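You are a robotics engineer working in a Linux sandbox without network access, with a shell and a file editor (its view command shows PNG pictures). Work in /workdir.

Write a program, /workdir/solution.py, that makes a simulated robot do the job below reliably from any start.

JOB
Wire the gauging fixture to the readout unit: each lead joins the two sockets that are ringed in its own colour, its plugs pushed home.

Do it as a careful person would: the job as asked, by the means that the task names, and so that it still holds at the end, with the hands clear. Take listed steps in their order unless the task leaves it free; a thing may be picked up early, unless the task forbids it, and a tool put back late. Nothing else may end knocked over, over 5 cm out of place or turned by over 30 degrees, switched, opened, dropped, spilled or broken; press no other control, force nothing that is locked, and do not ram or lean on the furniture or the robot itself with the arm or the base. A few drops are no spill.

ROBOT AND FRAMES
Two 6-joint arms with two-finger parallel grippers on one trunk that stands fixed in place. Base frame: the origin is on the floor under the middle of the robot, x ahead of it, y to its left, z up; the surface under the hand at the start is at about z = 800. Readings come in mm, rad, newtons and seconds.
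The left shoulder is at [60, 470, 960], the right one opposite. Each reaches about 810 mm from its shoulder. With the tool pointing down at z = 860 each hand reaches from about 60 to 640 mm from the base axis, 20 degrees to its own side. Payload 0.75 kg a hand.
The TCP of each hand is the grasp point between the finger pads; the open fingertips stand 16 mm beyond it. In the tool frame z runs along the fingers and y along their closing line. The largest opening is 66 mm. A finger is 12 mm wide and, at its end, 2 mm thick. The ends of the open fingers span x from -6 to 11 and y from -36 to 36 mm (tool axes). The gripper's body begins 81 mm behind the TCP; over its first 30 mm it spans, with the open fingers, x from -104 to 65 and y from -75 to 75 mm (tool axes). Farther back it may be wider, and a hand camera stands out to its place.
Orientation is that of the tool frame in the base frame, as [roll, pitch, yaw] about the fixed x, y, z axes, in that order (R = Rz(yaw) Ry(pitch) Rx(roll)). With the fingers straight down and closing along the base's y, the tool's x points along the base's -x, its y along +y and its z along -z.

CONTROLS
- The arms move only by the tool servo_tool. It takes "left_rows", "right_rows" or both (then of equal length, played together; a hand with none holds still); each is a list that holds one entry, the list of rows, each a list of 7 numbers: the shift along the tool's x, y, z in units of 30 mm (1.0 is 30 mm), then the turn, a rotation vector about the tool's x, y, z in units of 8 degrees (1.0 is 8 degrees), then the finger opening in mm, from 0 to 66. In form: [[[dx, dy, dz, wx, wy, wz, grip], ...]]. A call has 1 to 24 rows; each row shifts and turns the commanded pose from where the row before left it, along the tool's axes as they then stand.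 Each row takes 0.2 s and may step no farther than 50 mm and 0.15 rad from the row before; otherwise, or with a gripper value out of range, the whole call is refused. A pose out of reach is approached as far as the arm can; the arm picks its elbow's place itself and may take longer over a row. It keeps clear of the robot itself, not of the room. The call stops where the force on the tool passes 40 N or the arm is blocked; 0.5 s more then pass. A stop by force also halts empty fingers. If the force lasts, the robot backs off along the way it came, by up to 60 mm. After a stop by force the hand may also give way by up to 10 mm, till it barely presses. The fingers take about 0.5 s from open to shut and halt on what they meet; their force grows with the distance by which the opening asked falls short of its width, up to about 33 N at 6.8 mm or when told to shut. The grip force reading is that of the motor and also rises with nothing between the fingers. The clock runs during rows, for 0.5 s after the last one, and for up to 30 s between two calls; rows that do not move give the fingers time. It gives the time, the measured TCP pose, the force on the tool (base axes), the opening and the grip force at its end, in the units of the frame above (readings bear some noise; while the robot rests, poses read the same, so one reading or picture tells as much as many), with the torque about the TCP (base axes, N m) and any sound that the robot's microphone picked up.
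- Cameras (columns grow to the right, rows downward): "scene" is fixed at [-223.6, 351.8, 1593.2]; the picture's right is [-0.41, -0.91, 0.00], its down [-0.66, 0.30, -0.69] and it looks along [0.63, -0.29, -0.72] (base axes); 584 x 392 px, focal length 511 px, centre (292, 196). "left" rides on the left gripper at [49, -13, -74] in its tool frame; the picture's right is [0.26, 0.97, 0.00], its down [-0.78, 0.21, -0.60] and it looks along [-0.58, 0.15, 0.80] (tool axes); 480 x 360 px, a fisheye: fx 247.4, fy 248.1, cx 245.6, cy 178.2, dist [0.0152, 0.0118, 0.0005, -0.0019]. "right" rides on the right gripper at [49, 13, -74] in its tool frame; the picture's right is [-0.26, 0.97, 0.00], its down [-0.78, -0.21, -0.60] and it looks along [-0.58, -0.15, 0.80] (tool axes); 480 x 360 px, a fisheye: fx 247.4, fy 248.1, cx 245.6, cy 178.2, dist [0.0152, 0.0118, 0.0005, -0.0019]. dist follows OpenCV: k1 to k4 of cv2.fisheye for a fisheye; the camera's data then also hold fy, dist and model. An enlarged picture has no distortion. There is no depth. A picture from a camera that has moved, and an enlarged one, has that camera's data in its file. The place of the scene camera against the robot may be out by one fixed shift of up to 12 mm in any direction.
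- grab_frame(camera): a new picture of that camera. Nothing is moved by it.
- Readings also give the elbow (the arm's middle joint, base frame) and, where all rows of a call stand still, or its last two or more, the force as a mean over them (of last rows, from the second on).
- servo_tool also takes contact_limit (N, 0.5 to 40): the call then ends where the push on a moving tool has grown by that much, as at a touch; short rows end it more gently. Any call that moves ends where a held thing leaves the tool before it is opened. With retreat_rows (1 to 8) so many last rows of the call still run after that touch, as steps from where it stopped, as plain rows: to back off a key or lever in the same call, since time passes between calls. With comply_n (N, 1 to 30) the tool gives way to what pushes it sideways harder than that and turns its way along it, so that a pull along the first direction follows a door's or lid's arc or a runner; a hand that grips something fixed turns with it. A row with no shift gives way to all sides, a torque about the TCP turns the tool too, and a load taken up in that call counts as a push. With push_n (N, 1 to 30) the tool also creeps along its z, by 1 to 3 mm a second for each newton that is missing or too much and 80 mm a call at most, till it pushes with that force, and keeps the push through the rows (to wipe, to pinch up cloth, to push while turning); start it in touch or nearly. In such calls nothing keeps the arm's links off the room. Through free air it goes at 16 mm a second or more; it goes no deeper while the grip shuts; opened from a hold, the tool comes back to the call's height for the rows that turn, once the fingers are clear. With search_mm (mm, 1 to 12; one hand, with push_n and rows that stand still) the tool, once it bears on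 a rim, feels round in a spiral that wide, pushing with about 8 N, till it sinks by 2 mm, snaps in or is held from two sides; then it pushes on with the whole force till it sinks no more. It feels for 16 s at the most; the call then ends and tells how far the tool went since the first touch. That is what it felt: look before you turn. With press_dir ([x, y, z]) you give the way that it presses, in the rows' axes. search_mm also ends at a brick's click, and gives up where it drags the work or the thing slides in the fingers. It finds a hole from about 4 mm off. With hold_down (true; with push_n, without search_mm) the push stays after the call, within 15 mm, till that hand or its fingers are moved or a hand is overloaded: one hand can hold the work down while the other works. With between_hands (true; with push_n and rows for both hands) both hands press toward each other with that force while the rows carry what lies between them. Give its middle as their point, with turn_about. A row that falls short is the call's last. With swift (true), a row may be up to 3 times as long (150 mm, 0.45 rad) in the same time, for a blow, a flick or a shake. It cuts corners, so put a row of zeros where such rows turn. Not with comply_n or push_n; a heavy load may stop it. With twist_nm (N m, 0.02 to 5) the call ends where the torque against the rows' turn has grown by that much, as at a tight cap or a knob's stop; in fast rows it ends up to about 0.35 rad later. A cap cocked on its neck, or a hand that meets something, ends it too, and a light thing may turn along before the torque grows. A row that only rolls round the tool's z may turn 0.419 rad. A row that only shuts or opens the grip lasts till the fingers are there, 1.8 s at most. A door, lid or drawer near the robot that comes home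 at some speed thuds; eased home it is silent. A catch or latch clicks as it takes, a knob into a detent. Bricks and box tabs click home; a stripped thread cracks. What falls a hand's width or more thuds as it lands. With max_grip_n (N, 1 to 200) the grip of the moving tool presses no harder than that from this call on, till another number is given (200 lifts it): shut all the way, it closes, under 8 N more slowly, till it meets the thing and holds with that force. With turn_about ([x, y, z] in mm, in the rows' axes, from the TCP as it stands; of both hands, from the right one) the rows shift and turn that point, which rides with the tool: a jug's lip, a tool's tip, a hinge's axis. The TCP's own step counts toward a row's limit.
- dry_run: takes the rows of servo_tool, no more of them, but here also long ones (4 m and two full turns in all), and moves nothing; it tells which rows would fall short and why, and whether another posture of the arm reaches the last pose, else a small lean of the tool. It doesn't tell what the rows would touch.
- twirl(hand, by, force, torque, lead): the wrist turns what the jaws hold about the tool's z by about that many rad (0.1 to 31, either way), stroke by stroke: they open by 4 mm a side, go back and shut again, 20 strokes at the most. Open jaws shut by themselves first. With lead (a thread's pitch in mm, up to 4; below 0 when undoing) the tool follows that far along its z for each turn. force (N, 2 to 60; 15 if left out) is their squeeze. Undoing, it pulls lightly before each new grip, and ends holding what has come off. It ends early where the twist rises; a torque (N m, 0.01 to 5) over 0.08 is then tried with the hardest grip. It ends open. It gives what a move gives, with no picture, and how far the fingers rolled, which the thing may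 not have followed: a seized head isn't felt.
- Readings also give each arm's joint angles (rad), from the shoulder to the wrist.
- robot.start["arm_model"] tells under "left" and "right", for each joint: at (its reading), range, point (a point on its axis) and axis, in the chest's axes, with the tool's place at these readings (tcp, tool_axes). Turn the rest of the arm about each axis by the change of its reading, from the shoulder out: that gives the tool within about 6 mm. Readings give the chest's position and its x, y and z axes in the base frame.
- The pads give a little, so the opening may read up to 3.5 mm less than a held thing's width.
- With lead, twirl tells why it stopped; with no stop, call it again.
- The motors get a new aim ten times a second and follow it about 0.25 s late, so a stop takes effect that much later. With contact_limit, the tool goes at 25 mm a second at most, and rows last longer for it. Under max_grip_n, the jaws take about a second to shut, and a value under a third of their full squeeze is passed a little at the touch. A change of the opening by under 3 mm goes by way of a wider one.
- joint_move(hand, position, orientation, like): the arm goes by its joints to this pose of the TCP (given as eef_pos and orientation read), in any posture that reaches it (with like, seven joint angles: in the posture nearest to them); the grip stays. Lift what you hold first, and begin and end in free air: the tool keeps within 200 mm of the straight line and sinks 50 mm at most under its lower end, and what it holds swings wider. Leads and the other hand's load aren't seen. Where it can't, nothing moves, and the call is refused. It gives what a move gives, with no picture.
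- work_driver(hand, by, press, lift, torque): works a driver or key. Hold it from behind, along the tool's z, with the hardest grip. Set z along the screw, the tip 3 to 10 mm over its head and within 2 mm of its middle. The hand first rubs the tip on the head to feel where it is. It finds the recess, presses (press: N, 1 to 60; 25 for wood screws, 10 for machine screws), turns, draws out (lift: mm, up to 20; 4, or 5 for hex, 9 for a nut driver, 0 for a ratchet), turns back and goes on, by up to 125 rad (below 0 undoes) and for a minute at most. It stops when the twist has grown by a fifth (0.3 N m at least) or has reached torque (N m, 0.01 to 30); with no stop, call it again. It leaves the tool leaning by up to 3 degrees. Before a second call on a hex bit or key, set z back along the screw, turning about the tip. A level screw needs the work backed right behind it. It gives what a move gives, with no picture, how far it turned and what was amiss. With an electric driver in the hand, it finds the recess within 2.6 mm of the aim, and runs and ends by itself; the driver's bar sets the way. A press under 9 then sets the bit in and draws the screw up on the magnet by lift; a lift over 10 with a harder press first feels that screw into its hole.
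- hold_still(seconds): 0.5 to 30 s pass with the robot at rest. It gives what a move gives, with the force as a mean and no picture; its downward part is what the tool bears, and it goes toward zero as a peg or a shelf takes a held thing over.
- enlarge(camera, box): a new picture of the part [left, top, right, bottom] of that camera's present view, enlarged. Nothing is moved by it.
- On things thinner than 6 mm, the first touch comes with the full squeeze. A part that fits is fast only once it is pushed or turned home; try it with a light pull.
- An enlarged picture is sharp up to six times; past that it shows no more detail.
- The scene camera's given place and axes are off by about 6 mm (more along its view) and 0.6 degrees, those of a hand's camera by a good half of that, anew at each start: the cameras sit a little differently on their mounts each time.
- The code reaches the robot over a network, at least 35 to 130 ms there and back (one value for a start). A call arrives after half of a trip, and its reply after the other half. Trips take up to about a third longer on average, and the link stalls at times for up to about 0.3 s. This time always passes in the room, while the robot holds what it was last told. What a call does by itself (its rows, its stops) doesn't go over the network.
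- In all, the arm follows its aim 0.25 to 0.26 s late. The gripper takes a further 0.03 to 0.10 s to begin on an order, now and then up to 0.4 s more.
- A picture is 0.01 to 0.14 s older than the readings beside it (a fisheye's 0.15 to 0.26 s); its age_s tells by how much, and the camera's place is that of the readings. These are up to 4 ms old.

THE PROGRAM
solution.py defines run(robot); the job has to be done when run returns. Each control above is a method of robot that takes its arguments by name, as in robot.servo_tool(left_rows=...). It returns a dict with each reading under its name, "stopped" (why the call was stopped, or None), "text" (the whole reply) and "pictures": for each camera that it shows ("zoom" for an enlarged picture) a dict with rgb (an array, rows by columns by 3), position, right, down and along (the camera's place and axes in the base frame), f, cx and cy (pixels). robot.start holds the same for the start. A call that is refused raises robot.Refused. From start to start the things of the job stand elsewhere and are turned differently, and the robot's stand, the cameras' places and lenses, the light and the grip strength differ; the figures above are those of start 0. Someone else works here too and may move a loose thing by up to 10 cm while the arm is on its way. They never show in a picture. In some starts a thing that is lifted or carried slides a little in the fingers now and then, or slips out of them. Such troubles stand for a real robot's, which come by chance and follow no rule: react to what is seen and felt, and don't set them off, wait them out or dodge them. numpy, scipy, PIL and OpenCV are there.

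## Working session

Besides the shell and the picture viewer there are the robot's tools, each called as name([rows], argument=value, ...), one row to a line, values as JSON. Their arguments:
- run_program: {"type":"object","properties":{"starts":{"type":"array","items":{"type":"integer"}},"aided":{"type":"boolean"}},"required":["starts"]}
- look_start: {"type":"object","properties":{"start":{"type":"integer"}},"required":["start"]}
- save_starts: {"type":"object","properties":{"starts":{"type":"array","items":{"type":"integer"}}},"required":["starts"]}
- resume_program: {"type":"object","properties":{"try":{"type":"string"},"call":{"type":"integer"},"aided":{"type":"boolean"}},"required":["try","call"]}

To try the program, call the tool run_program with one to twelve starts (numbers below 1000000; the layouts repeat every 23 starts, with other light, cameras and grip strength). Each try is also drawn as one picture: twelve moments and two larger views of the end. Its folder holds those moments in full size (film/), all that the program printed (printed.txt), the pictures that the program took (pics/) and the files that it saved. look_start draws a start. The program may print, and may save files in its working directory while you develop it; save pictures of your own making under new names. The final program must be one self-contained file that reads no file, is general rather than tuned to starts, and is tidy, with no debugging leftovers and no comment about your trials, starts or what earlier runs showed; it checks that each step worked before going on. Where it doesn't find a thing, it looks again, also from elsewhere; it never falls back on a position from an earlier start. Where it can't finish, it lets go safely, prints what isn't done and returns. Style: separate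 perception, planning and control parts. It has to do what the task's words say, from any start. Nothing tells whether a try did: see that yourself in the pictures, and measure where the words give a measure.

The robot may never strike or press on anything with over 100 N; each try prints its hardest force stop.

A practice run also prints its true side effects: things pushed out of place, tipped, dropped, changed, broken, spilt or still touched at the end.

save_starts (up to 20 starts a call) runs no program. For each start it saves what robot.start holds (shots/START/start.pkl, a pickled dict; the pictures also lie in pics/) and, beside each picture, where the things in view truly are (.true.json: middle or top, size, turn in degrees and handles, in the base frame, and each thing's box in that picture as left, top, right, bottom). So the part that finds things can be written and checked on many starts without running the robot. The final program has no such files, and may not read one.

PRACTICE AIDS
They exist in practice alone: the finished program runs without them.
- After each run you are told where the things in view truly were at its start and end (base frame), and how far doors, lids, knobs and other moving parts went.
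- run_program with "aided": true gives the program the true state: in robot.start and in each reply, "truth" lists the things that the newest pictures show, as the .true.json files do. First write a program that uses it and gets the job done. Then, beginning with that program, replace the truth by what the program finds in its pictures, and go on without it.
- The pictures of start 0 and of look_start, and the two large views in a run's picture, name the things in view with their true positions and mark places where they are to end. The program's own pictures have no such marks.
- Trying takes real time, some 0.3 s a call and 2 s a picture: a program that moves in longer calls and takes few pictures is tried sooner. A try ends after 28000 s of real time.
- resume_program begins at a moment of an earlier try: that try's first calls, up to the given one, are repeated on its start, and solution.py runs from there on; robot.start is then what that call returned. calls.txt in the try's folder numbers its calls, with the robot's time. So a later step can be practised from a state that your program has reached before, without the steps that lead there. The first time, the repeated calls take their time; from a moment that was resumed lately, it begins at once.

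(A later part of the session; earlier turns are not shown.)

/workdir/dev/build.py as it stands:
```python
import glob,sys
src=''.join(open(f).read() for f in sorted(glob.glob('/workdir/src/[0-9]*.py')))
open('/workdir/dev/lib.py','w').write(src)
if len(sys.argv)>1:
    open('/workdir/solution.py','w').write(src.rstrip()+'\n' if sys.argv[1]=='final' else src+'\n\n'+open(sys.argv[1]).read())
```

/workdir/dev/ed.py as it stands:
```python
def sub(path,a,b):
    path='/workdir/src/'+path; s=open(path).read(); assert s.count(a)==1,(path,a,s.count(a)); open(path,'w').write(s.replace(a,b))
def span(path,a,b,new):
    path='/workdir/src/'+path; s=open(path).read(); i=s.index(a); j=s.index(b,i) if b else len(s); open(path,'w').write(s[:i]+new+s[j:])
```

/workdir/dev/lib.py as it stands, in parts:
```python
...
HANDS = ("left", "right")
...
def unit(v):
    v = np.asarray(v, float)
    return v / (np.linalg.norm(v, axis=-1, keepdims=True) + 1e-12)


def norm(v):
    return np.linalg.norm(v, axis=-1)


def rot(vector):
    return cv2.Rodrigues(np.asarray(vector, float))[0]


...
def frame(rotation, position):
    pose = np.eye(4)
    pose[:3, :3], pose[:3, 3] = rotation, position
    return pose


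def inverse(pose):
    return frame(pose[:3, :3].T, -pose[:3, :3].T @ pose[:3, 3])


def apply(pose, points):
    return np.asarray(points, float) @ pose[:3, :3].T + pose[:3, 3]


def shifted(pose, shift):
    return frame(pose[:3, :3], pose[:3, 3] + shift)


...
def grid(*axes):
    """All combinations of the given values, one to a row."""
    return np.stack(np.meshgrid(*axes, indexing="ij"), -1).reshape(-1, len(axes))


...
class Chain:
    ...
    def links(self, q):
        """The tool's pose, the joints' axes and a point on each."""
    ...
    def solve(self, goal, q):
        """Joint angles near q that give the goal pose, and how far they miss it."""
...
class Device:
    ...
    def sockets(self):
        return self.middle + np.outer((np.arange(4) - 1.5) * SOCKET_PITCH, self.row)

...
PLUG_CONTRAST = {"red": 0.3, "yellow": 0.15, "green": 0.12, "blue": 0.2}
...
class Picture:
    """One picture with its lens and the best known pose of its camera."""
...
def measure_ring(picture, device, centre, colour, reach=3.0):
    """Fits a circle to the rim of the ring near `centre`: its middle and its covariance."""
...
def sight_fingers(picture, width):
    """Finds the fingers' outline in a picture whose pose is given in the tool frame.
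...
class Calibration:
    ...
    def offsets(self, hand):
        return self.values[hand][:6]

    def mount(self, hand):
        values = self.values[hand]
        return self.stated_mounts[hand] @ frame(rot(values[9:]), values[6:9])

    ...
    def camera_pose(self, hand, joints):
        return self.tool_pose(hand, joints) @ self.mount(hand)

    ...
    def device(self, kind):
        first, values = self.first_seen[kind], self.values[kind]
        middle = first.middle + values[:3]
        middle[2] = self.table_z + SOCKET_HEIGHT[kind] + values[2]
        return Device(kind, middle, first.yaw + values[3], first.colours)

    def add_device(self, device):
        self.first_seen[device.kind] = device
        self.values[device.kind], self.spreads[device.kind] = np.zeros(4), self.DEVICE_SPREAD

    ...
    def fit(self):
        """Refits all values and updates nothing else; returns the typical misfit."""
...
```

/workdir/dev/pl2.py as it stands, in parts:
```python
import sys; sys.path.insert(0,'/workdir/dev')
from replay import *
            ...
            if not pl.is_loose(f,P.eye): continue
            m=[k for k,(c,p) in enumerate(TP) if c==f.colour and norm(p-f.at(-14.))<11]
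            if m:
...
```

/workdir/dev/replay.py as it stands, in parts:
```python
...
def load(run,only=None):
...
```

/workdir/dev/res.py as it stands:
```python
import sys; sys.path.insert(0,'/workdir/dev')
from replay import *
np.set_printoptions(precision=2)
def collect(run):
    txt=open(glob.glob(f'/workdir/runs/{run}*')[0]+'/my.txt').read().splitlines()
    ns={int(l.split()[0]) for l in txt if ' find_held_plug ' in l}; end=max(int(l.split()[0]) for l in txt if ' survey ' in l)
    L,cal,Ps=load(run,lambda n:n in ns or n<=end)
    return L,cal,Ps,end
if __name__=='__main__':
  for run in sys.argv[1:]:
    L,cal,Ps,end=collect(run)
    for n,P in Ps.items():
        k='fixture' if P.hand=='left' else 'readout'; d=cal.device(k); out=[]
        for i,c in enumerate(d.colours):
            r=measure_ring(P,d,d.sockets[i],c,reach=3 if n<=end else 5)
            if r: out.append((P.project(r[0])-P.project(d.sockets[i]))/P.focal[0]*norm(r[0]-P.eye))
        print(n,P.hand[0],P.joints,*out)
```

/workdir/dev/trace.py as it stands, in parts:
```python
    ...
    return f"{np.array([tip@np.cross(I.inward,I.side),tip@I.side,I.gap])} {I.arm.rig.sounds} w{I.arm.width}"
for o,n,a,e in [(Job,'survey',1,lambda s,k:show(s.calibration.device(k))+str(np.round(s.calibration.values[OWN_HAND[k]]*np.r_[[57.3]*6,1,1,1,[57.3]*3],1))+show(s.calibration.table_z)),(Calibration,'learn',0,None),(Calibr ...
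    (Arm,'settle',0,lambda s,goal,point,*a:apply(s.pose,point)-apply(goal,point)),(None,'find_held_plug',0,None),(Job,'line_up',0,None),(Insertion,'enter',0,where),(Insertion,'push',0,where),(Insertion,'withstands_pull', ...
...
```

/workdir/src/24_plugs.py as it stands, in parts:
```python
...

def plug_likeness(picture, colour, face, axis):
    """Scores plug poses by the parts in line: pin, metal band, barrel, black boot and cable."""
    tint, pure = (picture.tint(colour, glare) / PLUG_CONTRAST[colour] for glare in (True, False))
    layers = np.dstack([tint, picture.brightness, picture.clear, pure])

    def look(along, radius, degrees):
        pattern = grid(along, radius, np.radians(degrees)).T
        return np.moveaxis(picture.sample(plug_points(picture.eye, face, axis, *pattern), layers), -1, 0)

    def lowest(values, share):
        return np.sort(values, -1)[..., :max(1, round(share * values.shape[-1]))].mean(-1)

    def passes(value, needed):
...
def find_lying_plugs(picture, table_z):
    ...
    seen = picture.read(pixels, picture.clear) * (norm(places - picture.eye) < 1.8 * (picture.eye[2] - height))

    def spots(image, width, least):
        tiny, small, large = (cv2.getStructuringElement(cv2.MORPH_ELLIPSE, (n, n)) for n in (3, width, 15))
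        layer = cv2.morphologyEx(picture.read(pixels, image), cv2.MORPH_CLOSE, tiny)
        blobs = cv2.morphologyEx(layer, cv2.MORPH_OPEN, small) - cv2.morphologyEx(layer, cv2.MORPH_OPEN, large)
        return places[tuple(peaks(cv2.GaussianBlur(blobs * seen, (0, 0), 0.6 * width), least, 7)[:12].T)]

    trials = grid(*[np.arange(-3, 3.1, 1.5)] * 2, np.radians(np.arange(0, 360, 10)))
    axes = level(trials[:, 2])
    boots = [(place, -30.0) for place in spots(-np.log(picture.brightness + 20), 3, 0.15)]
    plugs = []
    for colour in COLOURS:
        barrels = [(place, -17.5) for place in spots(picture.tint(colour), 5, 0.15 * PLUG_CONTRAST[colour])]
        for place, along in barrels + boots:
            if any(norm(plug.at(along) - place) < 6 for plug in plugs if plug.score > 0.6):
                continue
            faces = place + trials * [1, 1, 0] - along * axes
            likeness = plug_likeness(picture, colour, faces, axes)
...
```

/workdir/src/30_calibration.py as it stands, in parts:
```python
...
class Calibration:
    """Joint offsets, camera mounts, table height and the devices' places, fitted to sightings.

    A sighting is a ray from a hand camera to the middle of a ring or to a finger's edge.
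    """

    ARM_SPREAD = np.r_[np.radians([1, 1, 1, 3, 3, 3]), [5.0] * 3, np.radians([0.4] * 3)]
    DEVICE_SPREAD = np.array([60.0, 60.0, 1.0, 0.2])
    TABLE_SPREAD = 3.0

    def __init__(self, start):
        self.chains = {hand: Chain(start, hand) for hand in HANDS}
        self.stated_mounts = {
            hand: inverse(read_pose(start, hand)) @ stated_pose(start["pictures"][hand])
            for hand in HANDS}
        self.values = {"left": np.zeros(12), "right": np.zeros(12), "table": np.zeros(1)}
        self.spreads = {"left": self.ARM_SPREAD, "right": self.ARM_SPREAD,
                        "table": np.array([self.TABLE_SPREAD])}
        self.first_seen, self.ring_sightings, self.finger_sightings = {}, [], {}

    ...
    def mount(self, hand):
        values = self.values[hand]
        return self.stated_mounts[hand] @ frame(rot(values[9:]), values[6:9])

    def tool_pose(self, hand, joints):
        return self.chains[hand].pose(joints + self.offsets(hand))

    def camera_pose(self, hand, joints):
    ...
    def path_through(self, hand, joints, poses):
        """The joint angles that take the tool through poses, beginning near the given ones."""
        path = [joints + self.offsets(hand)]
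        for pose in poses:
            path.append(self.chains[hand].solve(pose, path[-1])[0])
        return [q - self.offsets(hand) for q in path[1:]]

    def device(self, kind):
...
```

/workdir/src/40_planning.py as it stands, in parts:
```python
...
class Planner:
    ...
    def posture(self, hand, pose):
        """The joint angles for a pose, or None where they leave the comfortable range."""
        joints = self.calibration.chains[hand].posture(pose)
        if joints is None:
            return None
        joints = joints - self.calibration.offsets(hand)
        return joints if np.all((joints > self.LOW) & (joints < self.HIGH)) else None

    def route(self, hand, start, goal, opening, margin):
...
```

```bash
cd /workdir; cat > /tmp/e.py <<'EOF'
import sys; sys.path.insert(0,'/workdir/dev')
from ed import *
sub('24_plugs.py','''def plug_likeness(picture, colour, face, axis):
    """Scores plug poses by the parts in line: pin, metal band, barrel, black boot and cable."""
    tint, pure = (picture.tint(colour, glare) / PLUG_CONTRAST[colour] for glare in (True, False))
    layers = np.dstack([tint, picture.brightness, picture.clear, pure])
''','''@functools.lru_cache(maxsize=1)
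def plug_layers(picture, colour):
    """A picture's tint, brightness, freedom from the fingers and tint without glare."""
    tint, pure = (picture.tint(colour, glare) / PLUG_CONTRAST[colour] for glare in (True, False))
    return np.dstack([tint, picture.brightness, picture.clear, pure])


def plug_likeness(picture, colour, face, axis):
    """Scores plug poses by the parts in line: pin, metal band, barrel, black boot and cable."""
    layers = plug_layers(picture, colour)
''')
sub('24_plugs.py','least, 7)[:12].T)]','least, 7)[:28].T)]')
sub('24_plugs.py','''    trials = grid(*[np.arange(-3, 3.1, 1.5)] * 2, np.radians(np.arange(0, 360, 10)))
''','''    trials = grid(*[np.arange(-3, 3.1, 1.5)] * 2, np.radians(np.arange(0, 360, 10)))
    trials = trials[norm(trials[:, :2]) < 3.5]
''')
EOF
python /tmp/e.py; python dev/build.py; sed -i 's/norm(p-f.at(-14.))<11/norm(p-f.at(-14.))<20/' dev/pl2.py; python dev/pl2.py 1 015_start6 015_start15 2>&1 | cut -c1-900;  python dev/pl2.py 4 014_start0 2>&1 | cut -c1-900
```

```text
('red', 'r') 6 [0.46 0.57 0.69 0.78]
('red', 'z') 11 [0.77 0.78 0.85 0.87]
('yellow', 'r') 8 [0.5  0.51 0.55 0.75]
('yellow', 'z') 6 [0.6  0.63 0.84 0.92]
('green', 'r') 6 [0.48 0.58 0.77 0.84]
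('green', 'z') 4 [0.72 0.76 0.84 0.86]
('blue', 'r') 6 [0.44 0.45 0.61 0.81]
('blue', 'z') 6 [0.78 0.78 0.84 0.88]
low [('015_start6', 127, 'b', 0.44)]
bad 0 []
missed 1 [('015_start6', 109, 'b', 196)]
0.9949358970888199
('red', 'r') 11 [0.33 0.36 0.61 0.71]
('red', 'z') 1 [0.61 0.61 0.61 0.61]
('yellow', 'r') 13 [0.37 0.51 0.64 0.69]
('yellow', 'z') 4 [0.45 0.54 0.78 0.84]
('green', 'r') 12 [0.37 0.44 0.76 0.85]
('blue', 'r') 7 [0.37 0.4  0.5  0.65]
('blue', 'z') 4 [0.37 0.37 0.41 0.6 ]
low [('014_start0', 164, 'b', 0.37), ('014_start0', 171, 'b', 0.45), ('014_start0', 198, 'b', 0.42), ('014_start0', 304, 'b', 0.44), ('014_start0', 304, 'g', 0.42), ('014_start0', 394, 'b', 0.37), ('014_start0', 394, 'g', 0.37), ('014_start0', 469, 'b', 0.37), ('014_start0', 559, 'r', 0.33), ('014_start0', 1008, 'y', 0.37), ('014_start0', 1085, 'r', 0.36)]
bad 1 [(0.3, '014_start0', 406, 'y', [204, -113])]
missed 2 [('014_start0', 644, 'r', 219), ('014_start0', 980, 'r', 211)]
1.2755320355443671
```

```bash
cd /workdir; python dev/res.py 015_start15 | cut -c1-200; grep -E "survey|fit" runs/015_start15/my.txt
```

```text
6 l [ 1.27  0.09  2.   -1.08  1.04 -1.28] [-0.3  -0.49] [-0.4 -0.3] [-0.3  -0.05] [-0.43  0.27]
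8 l [ 0.84  0.58  1.04 -0.41  1.59 -2.43] [0.26 0.47] [0.24 0.26] [ 0.24 -0.09] [ 0.12 -0.34]
10 l [ 0.44 -0.06  2.16  0.63  0.43 -2.7 ] [ 0.2  -0.42] [ 0.22 -0.03] [0.22 0.32] [0.25 0.52]
13 l [ 0.22  0.29  1.61  0.65  1.15 -0.19] [ 0.16 -0.62] [0.36 0.02] [0.47 0.72] [0.38 1.26]
15 l [0.42 0.76 0.65 0.26 1.85 0.89] [ 0.11 -0.22] [0.08 0.09] [-0.02  0.16] [-0.19  0.22]
17 l [ 0.9   0.47  1.25 -0.52  1.44  0.92] [0.1  0.58] [-0.04  0.17] [-0.17 -0.07] [-0.41 -0.49]
20 l [ 0.34 -0.06  2.26  1.16  0.44  2.49] [-0.01 -0.18] [-0.12 -0.04] [-0.03  0.36] [-0.09  0.72]
22 l [0.33 0.35 1.4  0.4  1.29 2.81] [ 0.19 -0.09] [-0.   -0.02] [0.   0.26]
27 r [ 1.27  0.16  2.08 -1.16  0.98 -1.15] [-0.12 -0.36] [-0.08 -0.17] [-0.   -0.28] [ 0.16 -0.05]
29 r [ 1.27  0.52  1.62 -1.    1.18 -1.58] [ 0.08 -0.14] [ 0.13 -0.04] [0.09 0.07] [0.16 0.16]
31 r [ 1.27  0.82  1.06 -0.85  1.58 -1.6 ] [ 0.09 -0.14] [-0.08  0.16] [-0.03  0.33] [0.05 0.48]
33 r [ 1.    0.11  2.29 -1.84  0.38 -0.57] [-0.11  0.46] [-0.1   0.22] [-0.03 -0.04]
36 r [0.64 0.15 1.94 0.46 0.51 0.6 ] [0.24 0.01] [0.08 0.07] [-0.13  0.1 ] [-0.26 -0.02]
38 r [ 1.17  0.88  0.8  -0.69  1.69  1.88] [-0.09  0.09] [-0.03  0.16] [0.25 0.15] [0.52 0.3 ]
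40 r [ 1.06  0.42  1.47 -0.53  1.11  2.12] [-0.17 -0.25] [-0.11 -0.06] [ 0.02 -0.02] [ 0.15 -0.  ]
42 r [ 0.97  0.11  2.12 -1.07  0.38  2.02] [0.32 0.13] [ 0.14 -0.04] [-0.1  -0.07] [-0.37  0.01]
55 r [ 1.09  0.73  1.29 -0.52  0.98 -1.79] [0.78 0.73] [0.8  0.51]
74 r [ 1.05  0.61  1.5  -0.56  0.87 -1.74] [0.63 0.71] [0.66 0.48] [0.78 0.44]
93 r [ 1.01  0.52  1.68 -0.59  0.8  -1.71] [0.65 1.1 ] [0.69 0.9 ] [1.02 0.82]
112 r [ 0.96  0.44  1.83 -0.65  0.71 -1.69] [0.74 1.46] [1.04 1.38]
136 l [ 0.93  0.37  1.91 -1.6   0.69  2.01] [0.08 2.16]
153 l [ 0.36  0.29  2.05  1.64  0.67 -2.22] [0.17 1.97] [0.47 2.65] [0.36 4.15]
173 l [ 0.14  0.41  2.    1.65  1.17 -2.44] [-0.49  0.93]
192 l [ 0.14  0.24  2.12  1.5   0.81 -2.24] [-0.26  0.56] [1.11 2.  ] [1.3  2.72]
 22  46.2 fit -> 0.47 8
 22  46.2 fit -> 0.48 8
 22  46.2 fit -> 0.49 8
 22  46.2 survey fixture -> None <fixture [471.6 197.3 864.5] 0.004>[ 0.   0.5 -0.   2.   0.2  3.6  1.3  3.1 -6.4  1.  -0.6 -0.3]797.75
 42  91.0 fit -> 0.42 15
 42  91.0 fit -> 0.41 16
 42  91.0 fit -> 0.41 16
 42  91.0 survey readout -> None <readout [452.2 -72.5 830.2] -0.006>[-0.   0.2 -0.4 -2.1 -1.5  0.7 -0.   1.7  0.4  0.8 -0.1  0.2]800.25
```

```bash
cd /workdir; cat > dev/cal2.py <<'EOF'
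import sys; sys.path.insert(0,'/workdir/dev')
from res import *
import os
def data(run):
    f=f'/tmp/cal2_{run}.pkl'
    if os.path.exists(f): return pickle.load(open(f,'rb'))
    L,cal,Ps,end=collect(run); S=[];T=[];F={}
    for n,P in Ps.items():
        k='fixture' if P.hand=='left' else 'readout'; d=cal.device(k); s=[]
        for i,c in enumerate(d.colours):
            r=measure_ring(P,d,d.sockets[i],c,reach=3 if n<=end else 5)
            if r: s.append((i,unit(r[0]-P.eye)@P.pose[:3,:3],min(1,.25/r[1])))
        if s: (S if n<=end else T).append((P.hand,P.joints,k,*map(np.array,zip(*s))))
    for h in HANDS:
        ps=[P for n,P in Ps.items() if n<=end and P.hand==h]
        F[h]=sight_fingers(Picture(dict(ps[0].shot,rgb=np.mean([p.shot['rgb'] for p in ps],0)),cal.stated_mounts[h]),ps[0].width)
    out=(L[0][3],cal.first_seen,cal.values,S,T,F); pickle.dump(out,open(f,'wb')); return out
def torque(chain,q):
    pose,axes,points=chain.links(q)
    W=((6.0,points[2],2),(2.8,points[4],3),(3.3,pose[:3,3],5))
    return sum(w*np.cross(axes,p-points)[:,2]*(np.arange(6)<b) for w,p,b in W)
class Cal2(Calibration):
    def setup(s,extras):
        s.extras=extras
        for h in HANDS:
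            for e,sp in extras.items(): s.values[h+e]=np.zeros(len(sp)); s.spreads[h+e]=np.array(sp,float)
    def tool_pose(s,hand,q):
        d=s.offsets(hand).copy(); v=lambda e:s.values[hand+e]
        if 'flex' in s.extras or 'lash' in s.extras: t=torque(s.chains[hand],q)/np.array([1,4000,2000,500,500,1.])
        if 'flex' in s.extras: d+=v('flex')*t
        if 'lash' in s.extras: d+=v('lash')*np.tanh(t*10)
        if 'scale' in s.extras: d+=v('scale')*(q-[.7,.3,1.6,0,1.1,0])
        if 'sin' in s.extras: d+=v('sin')[:6]*np.sin(q)+v('sin')[6:]*np.cos(q)
        T=s.chains[hand].pose(q+d)
        if 'base' in s.extras: T=frame(rot(v('base')),[0,0,0])@shifted(T,-np.array([450,0,830.])); T=shifted(T,np.array([450,0,830.]))
        if 'tool' in s.extras: T=T@frame(rot(v('tool')[3:]),v('tool')[:3])
        return T
    def resid(s,S):
        out=[];sockets={k:s.device(k).sockets for k in s.first_seen}
        for hand,q,kind,num,rays,w in S:
            local=apply(inverse(s.camera_pose(hand,q)),sockets[kind][num]); d=norm(local)
            if 'focal' in s.extras: local=local*[1+s.values[hand+'focal'][0],1+s.values[hand+'focal'][0],1]
            out.append(((unit(local)-rays),d,w))
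        return out
    def _misfits(s):
        m=[(e*(w/(.25/d+.001))[:,None]).ravel() for e,d,w in s.resid(s.ring_sightings)]
        for hand,(points,normals) in s.finger_sightings.items():
            local=apply(inverse(s.mount(hand)),points)
            if 'focal' in s.extras: local=local*[1+s.values[hand+'focal'][0],1+s.values[hand+'focal'][0],1]
            m.append((local*normals).sum(1)/.3)
        return np.concatenate(m)
def trial(run,extras,allin=False):
    start,first,values,S,T,F=data(run); c=Cal2(start)
    for d in first.values(): c.add_device(d)
    c.values={k:v.copy() for k,v in values.items()}; c.setup(extras); c.ring_sightings=S+(T if allin else []); c.finger_sightings=F
    c.fit(); m=c.fit()
    o=[]
    for h in HANDS:
        for X in (S,T):
            r=np.concatenate([norm(e)*d for e,d,w in c.resid([x for x in X if x[0]==h])]); o.append(np.sqrt(np.mean(r**2)))
    return c,m,np.array(o)
R=np.radians
EX={'flex':R([.001,.5,.5,1,1,.001]),'lash':R([.001,.001,.001,.5,.5,.001]),'scale':[.01]*6,'sin':[.01]*12,'base':[.01]*3,'tool':[2,2,2,.02,.02,.02],'focal':[.01]}
if __name__=='__main__':
    for run in sys.argv[1:]:
        for e in [[]]+[[k] for k in EX]:
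            c,m,o=trial(run,{k:EX[k] for k in e})
            print(run,e,round(m,2),o,*[c.values[h+k]*(57.3 if k in('flex','lash') else 100) for k in e for h in HANDS])
EOF
python dev/cal2.py 015_start15 015_start6 014_start0 | cut -c1-230
```

```text
015_start15 [] 0.42 [0.46 1.74 0.25 0.85]
015_start15 ['flex'] 0.39 [0.42 1.73 0.23 0.9 ] [ 0.   -0.05  0.    0.21  0.02  0.  ] [ 0.   -0.04 -0.1   0.11 -0.02  0.  ]
015_start15 ['lash'] 0.4 [0.44 1.77 0.24 0.87] [ 0.   -0.    0.    0.09 -0.    0.  ] [ 0.   -0.    0.    0.03 -0.01  0.  ]
015_start15 ['scale'] 0.37 [0.38 1.97 0.23 1.03] [ 0.34 -0.01 -0.3   0.12  0.04 -0.1 ] [-0.1  -0.08 -0.12  0.01 -0.16 -0.1 ]
015_start15 ['sin'] 0.33 [0.31 1.76 0.21 0.91] [-0.01  0.4   0.31  0.24 -0.35 -0.46 -0.55  0.18  0.04  0.01 -0.35  0.68] [-0.04 -0.12 -0.32 -0.21 -0.48 -0.18  0.03 -0.13  0.41  0.1  -0.   -0.26]
015_start15 ['base'] 0.4 [0.43 1.65 0.23 0.81] [ 0.5  -0.05 -0.03] [ 0.71  0.   -0.  ]
015_start15 ['tool'] 0.19 [0.15 0.82 0.13 0.57] [ 225.44 -123.14    4.74    0.33    0.03   -0.4 ] [153.8  -41.59 -13.65  -0.2    0.35   0.22]
015_start15 ['focal'] 0.42 [0.47 1.73 0.25 0.9 ] [-0.42] [-0.68]
015_start6 [] 0.25 [0.22 0.43 0.21 0.48]
015_start6 ['flex'] 0.23 [0.17 0.61 0.17 0.54] [ 0.    0.01 -0.03 -0.16 -0.04  0.  ] [ 0.   -0.18  0.14  0.11  0.02  0.  ]
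015_start6 ['lash'] 0.24 [0.18 0.81 0.2  0.52] [ 0.   -0.    0.   -0.12 -0.02  0.  ] [ 0.   -0.    0.    0.01  0.03  0.  ]
015_start6 ['scale'] 0.23 [0.17 0.47 0.18 0.47] [ 0.07 -0.1  -0.06 -0.12 -0.08  0.03] [ 0.09  0.26  0.05  0.09  0.16 -0.06]
015_start6 ['sin'] 0.22 [0.14 0.4  0.17 0.53] [ 0.43  0.05 -0.04 -0.18 -0.09 -0.08  0.18  0.13  0.06  0.03  0.03  0.31] [ 0.24  0.27 -0.09  0.09 -0.04 -0.12  0.05 -0.02  0.01  0.1  -0.16 -0.08]
015_start6 ['base'] 0.25 [0.21 0.43 0.2  0.37] [-0.17 -0.09 -0.  ] [-0.63  0.22 -0.03]
015_start6 ['tool'] 0.22 [0.18 0.3  0.19 0.23] [ 28.67  56.27 -49.28  -0.17   0.1   -0.14] [49.23 55.22 32.49  0.21  0.21 -1.27]
015_start6 ['focal'] 0.25 [0.22 0.46 0.21 0.48] [-0.27] [-0.09]
014_start0 [] 0.28 [0.21 0.35 0.17 0.15]
014_start0 ['flex'] 0.27 [0.19 0.42 0.15 0.15] [ 0.    0.05 -0.17 -0.04  0.06  0.  ] [ 0.    0.04  0.15 -0.1   0.03  0.  ]
014_start0 ['lash'] 0.27 [0.2  0.26 0.17 0.14] [ 0.    0.   -0.   -0.02  0.01  0.  ] [ 0.   -0.    0.    0.05 -0.02  0.  ]
014_start0 ['scale'] 0.27 [0.15 0.49 0.16 0.24] [-0.12  0.02  0.25  0.03  0.07  0.08] [-0.13 -0.07  0.01 -0.1  -0.01 -0.  ]
014_start0 ['sin'] 0.26 [0.13 0.54 0.14 0.31] [-0.06  0.03  0.04  0.01 -0.14  0.25  0.09 -0.01 -0.24 -0.14 -0.11 -0.04] [-0.16  0.19 -0.04 -0.27 -0.08  0.04  0.1   0.21 -0.07  0.   -0.08 -0.04]
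014_start0 ['base'] 0.28 [0.21 0.34 0.17 0.17] [ 0.03  0.02 -0.01] [ 0.08 -0.08 -0.01]
014_start0 ['tool'] 0.26 [0.17 0.37 0.16 0.2 ] [-12.87 -10.88 -73.07   0.44  -0.26  -0.07] [-15.39  23.5   -0.15  -0.11   0.81  -0.13]
014_start0 ['focal'] 0.28 [0.2  0.37 0.17 0.15] [-0.18] [-0.34]
```

```bash
cd /workdir; cat > /tmp/t.py <<'EOF'
import sys; sys.path.insert(0,'/workdir/dev')
from cal2 import *
for run in sys.argv[1:]:
    for name,e in [('tool4',{'tool':[4,4,4,.02,.02,.02]}),('shift',{'tool':[3,3,3,1e-5,1e-5,1e-5]})]+[(k,{'tool':EX['tool'],k:EX[k]}) for k in EX if k!='tool']:
        c,m,o=trial(run,e)
        print(run,name,round(m,2),o,*[c.values[h+'tool'][:3] for h in HANDS],*[c.values[h][6:9] for h in HANDS])
EOF
python /tmp/t.py 015_start15 015_start6 014_start0 | cut -c1-230
```

```text
015_start15 tool4 0.19 [0.15 0.81 0.13 0.66] [ 2.38 -1.31 -0.  ] [ 1.71 -0.47 -0.16] [-0.04  1.18 -6.34] [-0.41  0.52  0.31]
015_start15 shift 0.19 [0.15 0.82 0.14 0.8 ] [ 2.34 -1.45  0.02] [ 1.81 -0.31 -0.09] [ 0.21  1.21 -6.37] [-0.56  0.68  0.3 ]
015_start15 flex 0.18 [0.14 0.8  0.12 0.69] [ 2.3  -1.05 -0.37] [ 1.52 -0.42 -0.06] [-0.02  1.19 -6.35] [-0.42  0.54  0.3 ]
015_start15 lash 0.18 [0.14 0.75 0.12 0.59] [ 2.31 -1.25 -0.2 ] [ 1.47 -0.43 -0.16] [-0.04  1.18 -6.35] [-0.42  0.54  0.3 ]
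015_start15 scale 0.18 [0.13 0.87 0.11 0.54] [ 2.36 -1.05  0.03] [ 1.48 -0.45  0.4 ] [-0.02  1.18 -6.35] [-0.41  0.54  0.31]
015_start15 sin 0.17 [0.12 0.86 0.1  0.48] [ 2.31 -1.04 -0.12] [ 1.33 -0.49  0.33] [-0.02  1.19 -6.35] [-0.42  0.54  0.31]
015_start15 base 0.18 [0.14 0.66 0.12 0.51] [ 2.19 -1.23  0.03] [ 1.46 -0.31 -0.18] [-0.04  1.19 -6.35] [-0.41  0.53  0.3 ]
015_start15 focal 0.19 [0.15 0.82 0.13 0.56] [ 2.24 -1.23  0.11] [ 1.53 -0.42 -0.1 ] [-0.04  1.17 -6.23] [-0.42  0.52  0.37]
015_start6 tool4 0.22 [0.18 0.32 0.19 0.26] [ 0.31  0.62 -0.53] [0.53 0.61 0.35] [-1.37  0.48  8.13] [-4.02  4.62 -3.76]
015_start6 shift 0.22 [0.18 0.36 0.19 0.34] [ 0.36  0.71 -0.53] [0.64 0.39 0.3 ] [-1.45  0.5   8.14] [-3.86  4.67 -3.74]
015_start6 flex 0.21 [0.14 0.22 0.15 0.2 ] [ 0.07  0.54 -0.04] [0.29 0.57 0.08] [-1.38  0.49  8.13] [-4.01  4.63 -3.75]
015_start6 lash 0.22 [0.16 0.43 0.18 0.2 ] [ 0.23  0.44 -0.19] [0.45 0.54 0.28] [-1.38  0.48  8.13] [-4.01  4.62 -3.75]
015_start6 scale 0.21 [0.15 0.28 0.16 0.2 ] [ 0.02  0.58 -0.21] [ 0.35  0.56 -0.26] [-1.37  0.49  8.13] [-4.01  4.63 -3.76]
015_start6 sin 0.2 [0.11 0.35 0.14 0.17] [-0.03  0.59 -0.11] [ 0.29  0.59 -0.36] [-1.37  0.49  8.13] [-4.01  4.63 -3.76]
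015_start6 base 0.22 [0.17 0.27 0.18 0.21] [ 0.18  0.56 -0.43] [0.42 0.4  0.39] [-1.37  0.48  8.12] [-4.02  4.62 -3.75]
015_start6 focal 0.23 [0.18 0.33 0.19 0.22] [ 0.31  0.55 -0.57] [0.48 0.55 0.34] [-1.37  0.5   8.01] [-4.01  4.61 -3.72]
014_start0 tool4 0.26 [0.17 0.37 0.16 0.23] [-0.17 -0.12 -0.81] [-0.19  0.28  0.  ] [-0.76  0.81  8.14] [ 0.59 -0.74 -4.53]
014_start0 shift 0.27 [0.18 0.34 0.18 0.41] [-0.35 -0.44 -0.8 ] [0.51 0.31 0.03] [-0.47  0.81  8.11] [ 0.57 -0.45 -4.52]
014_start0 flex 0.25 [0.12 0.49 0.14 0.14] [-0.16 -0.12 -1.23] [0.03 0.23 0.04] [-0.75  0.81  8.14] [ 0.59 -0.75 -4.53]
014_start0 lash 0.25 [0.12 0.6  0.15 0.29] [-0.17 -0.22 -1.27] [-0.16  0.3   0.02] [-0.76  0.81  8.14] [ 0.6  -0.75 -4.53]
014_start0 scale 0.25 [0.14 0.52 0.14 0.12] [-0.04  0.01 -0.67] [0.07 0.26 0.25] [-0.75  0.81  8.14] [ 0.59 -0.76 -4.53]
014_start0 sin 0.25 [0.11 0.57 0.13 0.17] [ 0.03 -0.16 -0.59] [0.18 0.29 0.21] [-0.75  0.8   8.14] [ 0.59 -0.76 -4.53]
014_start0 base 0.26 [0.16 0.32 0.16 0.17] [-0.16 -0.22 -0.78] [-0.13  0.24  0.01] [-0.76  0.81  8.14] [ 0.59 -0.75 -4.53]
014_start0 focal 0.26 [0.17 0.36 0.16 0.23] [-0.11 -0.12 -0.78] [-0.2   0.2   0.12] [-0.75  0.82  8.07] [ 0.59 -0.78 -4.32]
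```

```bash
cd /workdir; cat > /tmp/e.py <<'EOF'
import sys; sys.path.insert(0,'/workdir/dev')
from ed import *
f='30_calibration.py'
sub(f,'''    """Joint offsets, camera mounts, table height and the devices' places, fitted to sightings.
''','''    """Joint offsets, hand and camera mounts, table height and the devices' places, as sighted.
''')
sub(f,'''    ARM_SPREAD = np.r_[np.radians([1, 1, 1, 3, 3, 3]), [5.0] * 3, np.radians([0.4] * 3)]
''','''    ARM_SPREAD = np.r_[np.radians([1, 1, 1, 3, 3, 3]),            # joints
                       [5.0, 5.0, 5.0], np.radians([0.4] * 3),    # camera on the hand
                       [2.5, 2.5, 1.5], np.radians([1.1] * 3)]    # hand on the wrist
''')
sub(f,'''        self.values = {"left": np.zeros(12), "right": np.zeros(12), "table": np.zeros(1)}
        self.spreads = {"left": self.ARM_SPREAD, "right": self.ARM_SPREAD,
                        "table": np.array([self.TABLE_SPREAD])}
''','''        self.spreads = {"left": self.ARM_SPREAD, "right": self.ARM_SPREAD, "table": self.TABLE_SPREAD}
        self.values = {name: np.zeros(len(spread)) for name, spread in self.spreads.items()}
''')
sub(f,'TABLE_SPREAD = 3.0','TABLE_SPREAD = np.array([3.0])')
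sub(f,'''frame(rot(values[9:]), values[6:9])

    def tool_pose(self, hand, joints):
        return self.chains[hand].pose(joints + self.offsets(hand))
''','''frame(rot(values[9:12]), values[6:9])

    def wrist(self, hand):
        """The true tool frame within the one that the joints give."""
        return frame(rot(self.values[hand][15:]), self.values[hand][12:15])

    def tool_pose(self, hand, joints):
        return self.chains[hand].pose(joints + self.offsets(hand)) @ self.wrist(hand)
''')
sub(f,'''solve(pose, path[-1])[0])
        return [q - self.offsets(hand) for q in path[1:]]
''','''solve(pose @ inverse(self.wrist(hand)), path[-1])[0])
        return [q - self.offsets(hand) for q in path[1:]]

    def posture(self, hand, pose):
        joints = self.chains[hand].posture(pose @ inverse(self.wrist(hand)))
        return None if joints is None else joints - self.offsets(hand)
''')
sub('40_planning.py','''        joints = self.calibration.chains[hand].posture(pose)
        if joints is None:
            return None
        joints = joints - self.calibration.offsets(hand)
        return joints if np.all((joints > self.LOW) & (joints < self.HIGH)) else None
''','''        joints = self.calibration.posture(hand, pose)
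        return joints if joints is not None and np.all((joints > self.LOW) & (joints < self.HIGH)) else None
''')
EOF
python /tmp/e.py; sed -i 's/    cal.values=c\[.values.\]/    cal.values={k:np.r_[v,np.zeros(len(cal.spreads[k])-len(v))] for k,v in c["values"].items()}/' dev/replay.py; sed -i 's/np.r_\[\[57.3\]\*6,1,1,1,\[57.3\]\*3\]/np.r_[[57.3]*6,1,1,1,[57.3]*3,1,1,1,[57.3]*3]/' dev/trace.py; python dev/build.py; cat dev/plan.py; python - <<'EOF'
import json,glob
for s in (4,):
    for t in json.load(open(glob.glob(f'/workdir/shots/{s}/pics/*scene*.true.json')[0])): print(t)
EOF
```

```text
import sys; sys.path.insert(0,'/workdir/dev')
from lib import *; import pickle,time,glob,json
np.set_printoptions(precision=2,suppress=True,linewidth=200)
OFF=[(0,0),(50,-50),(0,-50),(0,-100),(100,0),(0,-100),(0,-100),(0,-100),(0,-50),(0,-100),(50,-150),(0,-50),(50,-150),(0,-50),(50,-150),(50,-50),(100,-150),(0,-100),(50,-200),(50,-100),(0,0),(100,-100),(0,-50)]
def setup(s):
    st=pickle.load(open(f'shots/{s}/start.pkl','rb')); cal=Calibration(st); pl=Planner(cal)
    T={}
    for f in glob.glob(f'shots/{s}/pics/*.true.json'):
        for t in json.load(open(f))['things']:
            if t['name'].endswith('plug') and t['centre'][2]>800:
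                ax=level(np.radians(t['yaw']+90)); ax*=np.sign(ax[1]*(t['centre'][1]-60)); T['fixture' if t['centre'][1]>60 else 'readout',t['name'].split()[0]]=Plug(t['name'].split()[0],np.array(t['centre'])+14*ax,ax)
    dx,dy=OFF[s]
    cal.add_device(Device('fixture',np.array([429+dx,254+dy,866.]),0.,('blue','green','yellow','red')))
    cal.add_device(Device('readout',np.array([390+dx,-16+dy,829.]),0.,('green','red','blue','yellow')))
    return st,cal,pl,T
if __name__=='__main__':
  for s in range(23):
    st,cal,pl,T=setup(s); out=[]; t=time.time()
    for k in('readout','fixture'):
        h=OWN_HAND[k]; d=cal.device(k)
        out.append('V%d'%len(pl.calibration_views(h,Planner.PARKED,d,7)))
        for c in d.colours[::-1] if k=='readout' else d.colours:
            p=T.get((k,c))
            if p is None: out.append('none'); continue
            g=pl.grasp_for(p,k,list(T.values()),21); o=g.opening if g else 0
            if g is None: out.append('NOGRASP'); continue
            held=p.moved(inverse(g.pose)); side=pl.plugging_side(g.hand,held,k)
            lean=np.degrees(np.arcsin(held.axis[2])); roll=np.degrees(np.arcsin(g.pose[2,1]))
            a='X' if side is None else np.degrees(np.arcsin(side[1]) if k=='readout' else np.arctan2(side[1],side[0])).round().astype(int)
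            q=None if side is None else pl.posture(g.hand,plugging_pose(held,d.inward,d.socket(c),side,0))
            out.append(f"{g.hand[0] if g.hand!=h else ''}{lean:.0f}{'/%.0f'%roll if abs(roll)>1 else ''}{'o%d'%o if o<21 else ''}>{a}"+('' if q is None else f"({q[3]:.1f},{q[4]:.1f})"))
            pl.plugged.add((k,c))
    for k in('readout','fixture'):
        d=cal.device(k)
        out.append('i' if pl.view(OWN_HAND[k],d.middle-15*d.inward,[np.pi],np.radians(75 if k=='readout' else 35),180) is not None else 'NOINSP')
    print(s,*out,round(time.time()-t,1))
time_s
things
```

look_start(start=4)

```text
t: 0.0
left_eef_pos: [349.4, 230.2, 1086.9]
left_orientation: [3.13, -0.016, 3.138]
left_force: [-0.8, -0.3, -0.3]
left_ft_torque: [0.04, 0.0, 0.0]
left_width: 66.0
left_grasp_force: 0.1
left_joint angles: [0.691, 0.073, 0.0, 1.391, 0.002, 1.698, 0.688]
left_elbow: [122.9, 418.0, 1254.9]
right_eef_pos: [345.3, -66.4, 1034.7]
right_orientation: [-3.126, -0.014, -3.136]
right_force: [0.4, 0.4, 1.1]
right_ft_torque: [-0.02, 0.0, 0.02]
right_width: 66.0
right_grasp_force: 0.1
right_joint angles: [0.955, 0.525, 0.0, 0.895, 0.003, 1.744, 0.948]
right_elbow: [177.1, -304.9, 1190.0]
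chest position: [-0.0, -0.2, 959.9]
chest axes: [[1.0, -0.0002, 0.0], [0.0002, 1.0, 0.0], [0.0, 0.0, 1.0]]
pictures: runs/016_start4/pics/000_scene.png, runs/016_start4/pics/000_right.png, runs/016_start4/pics/000_left.png
```

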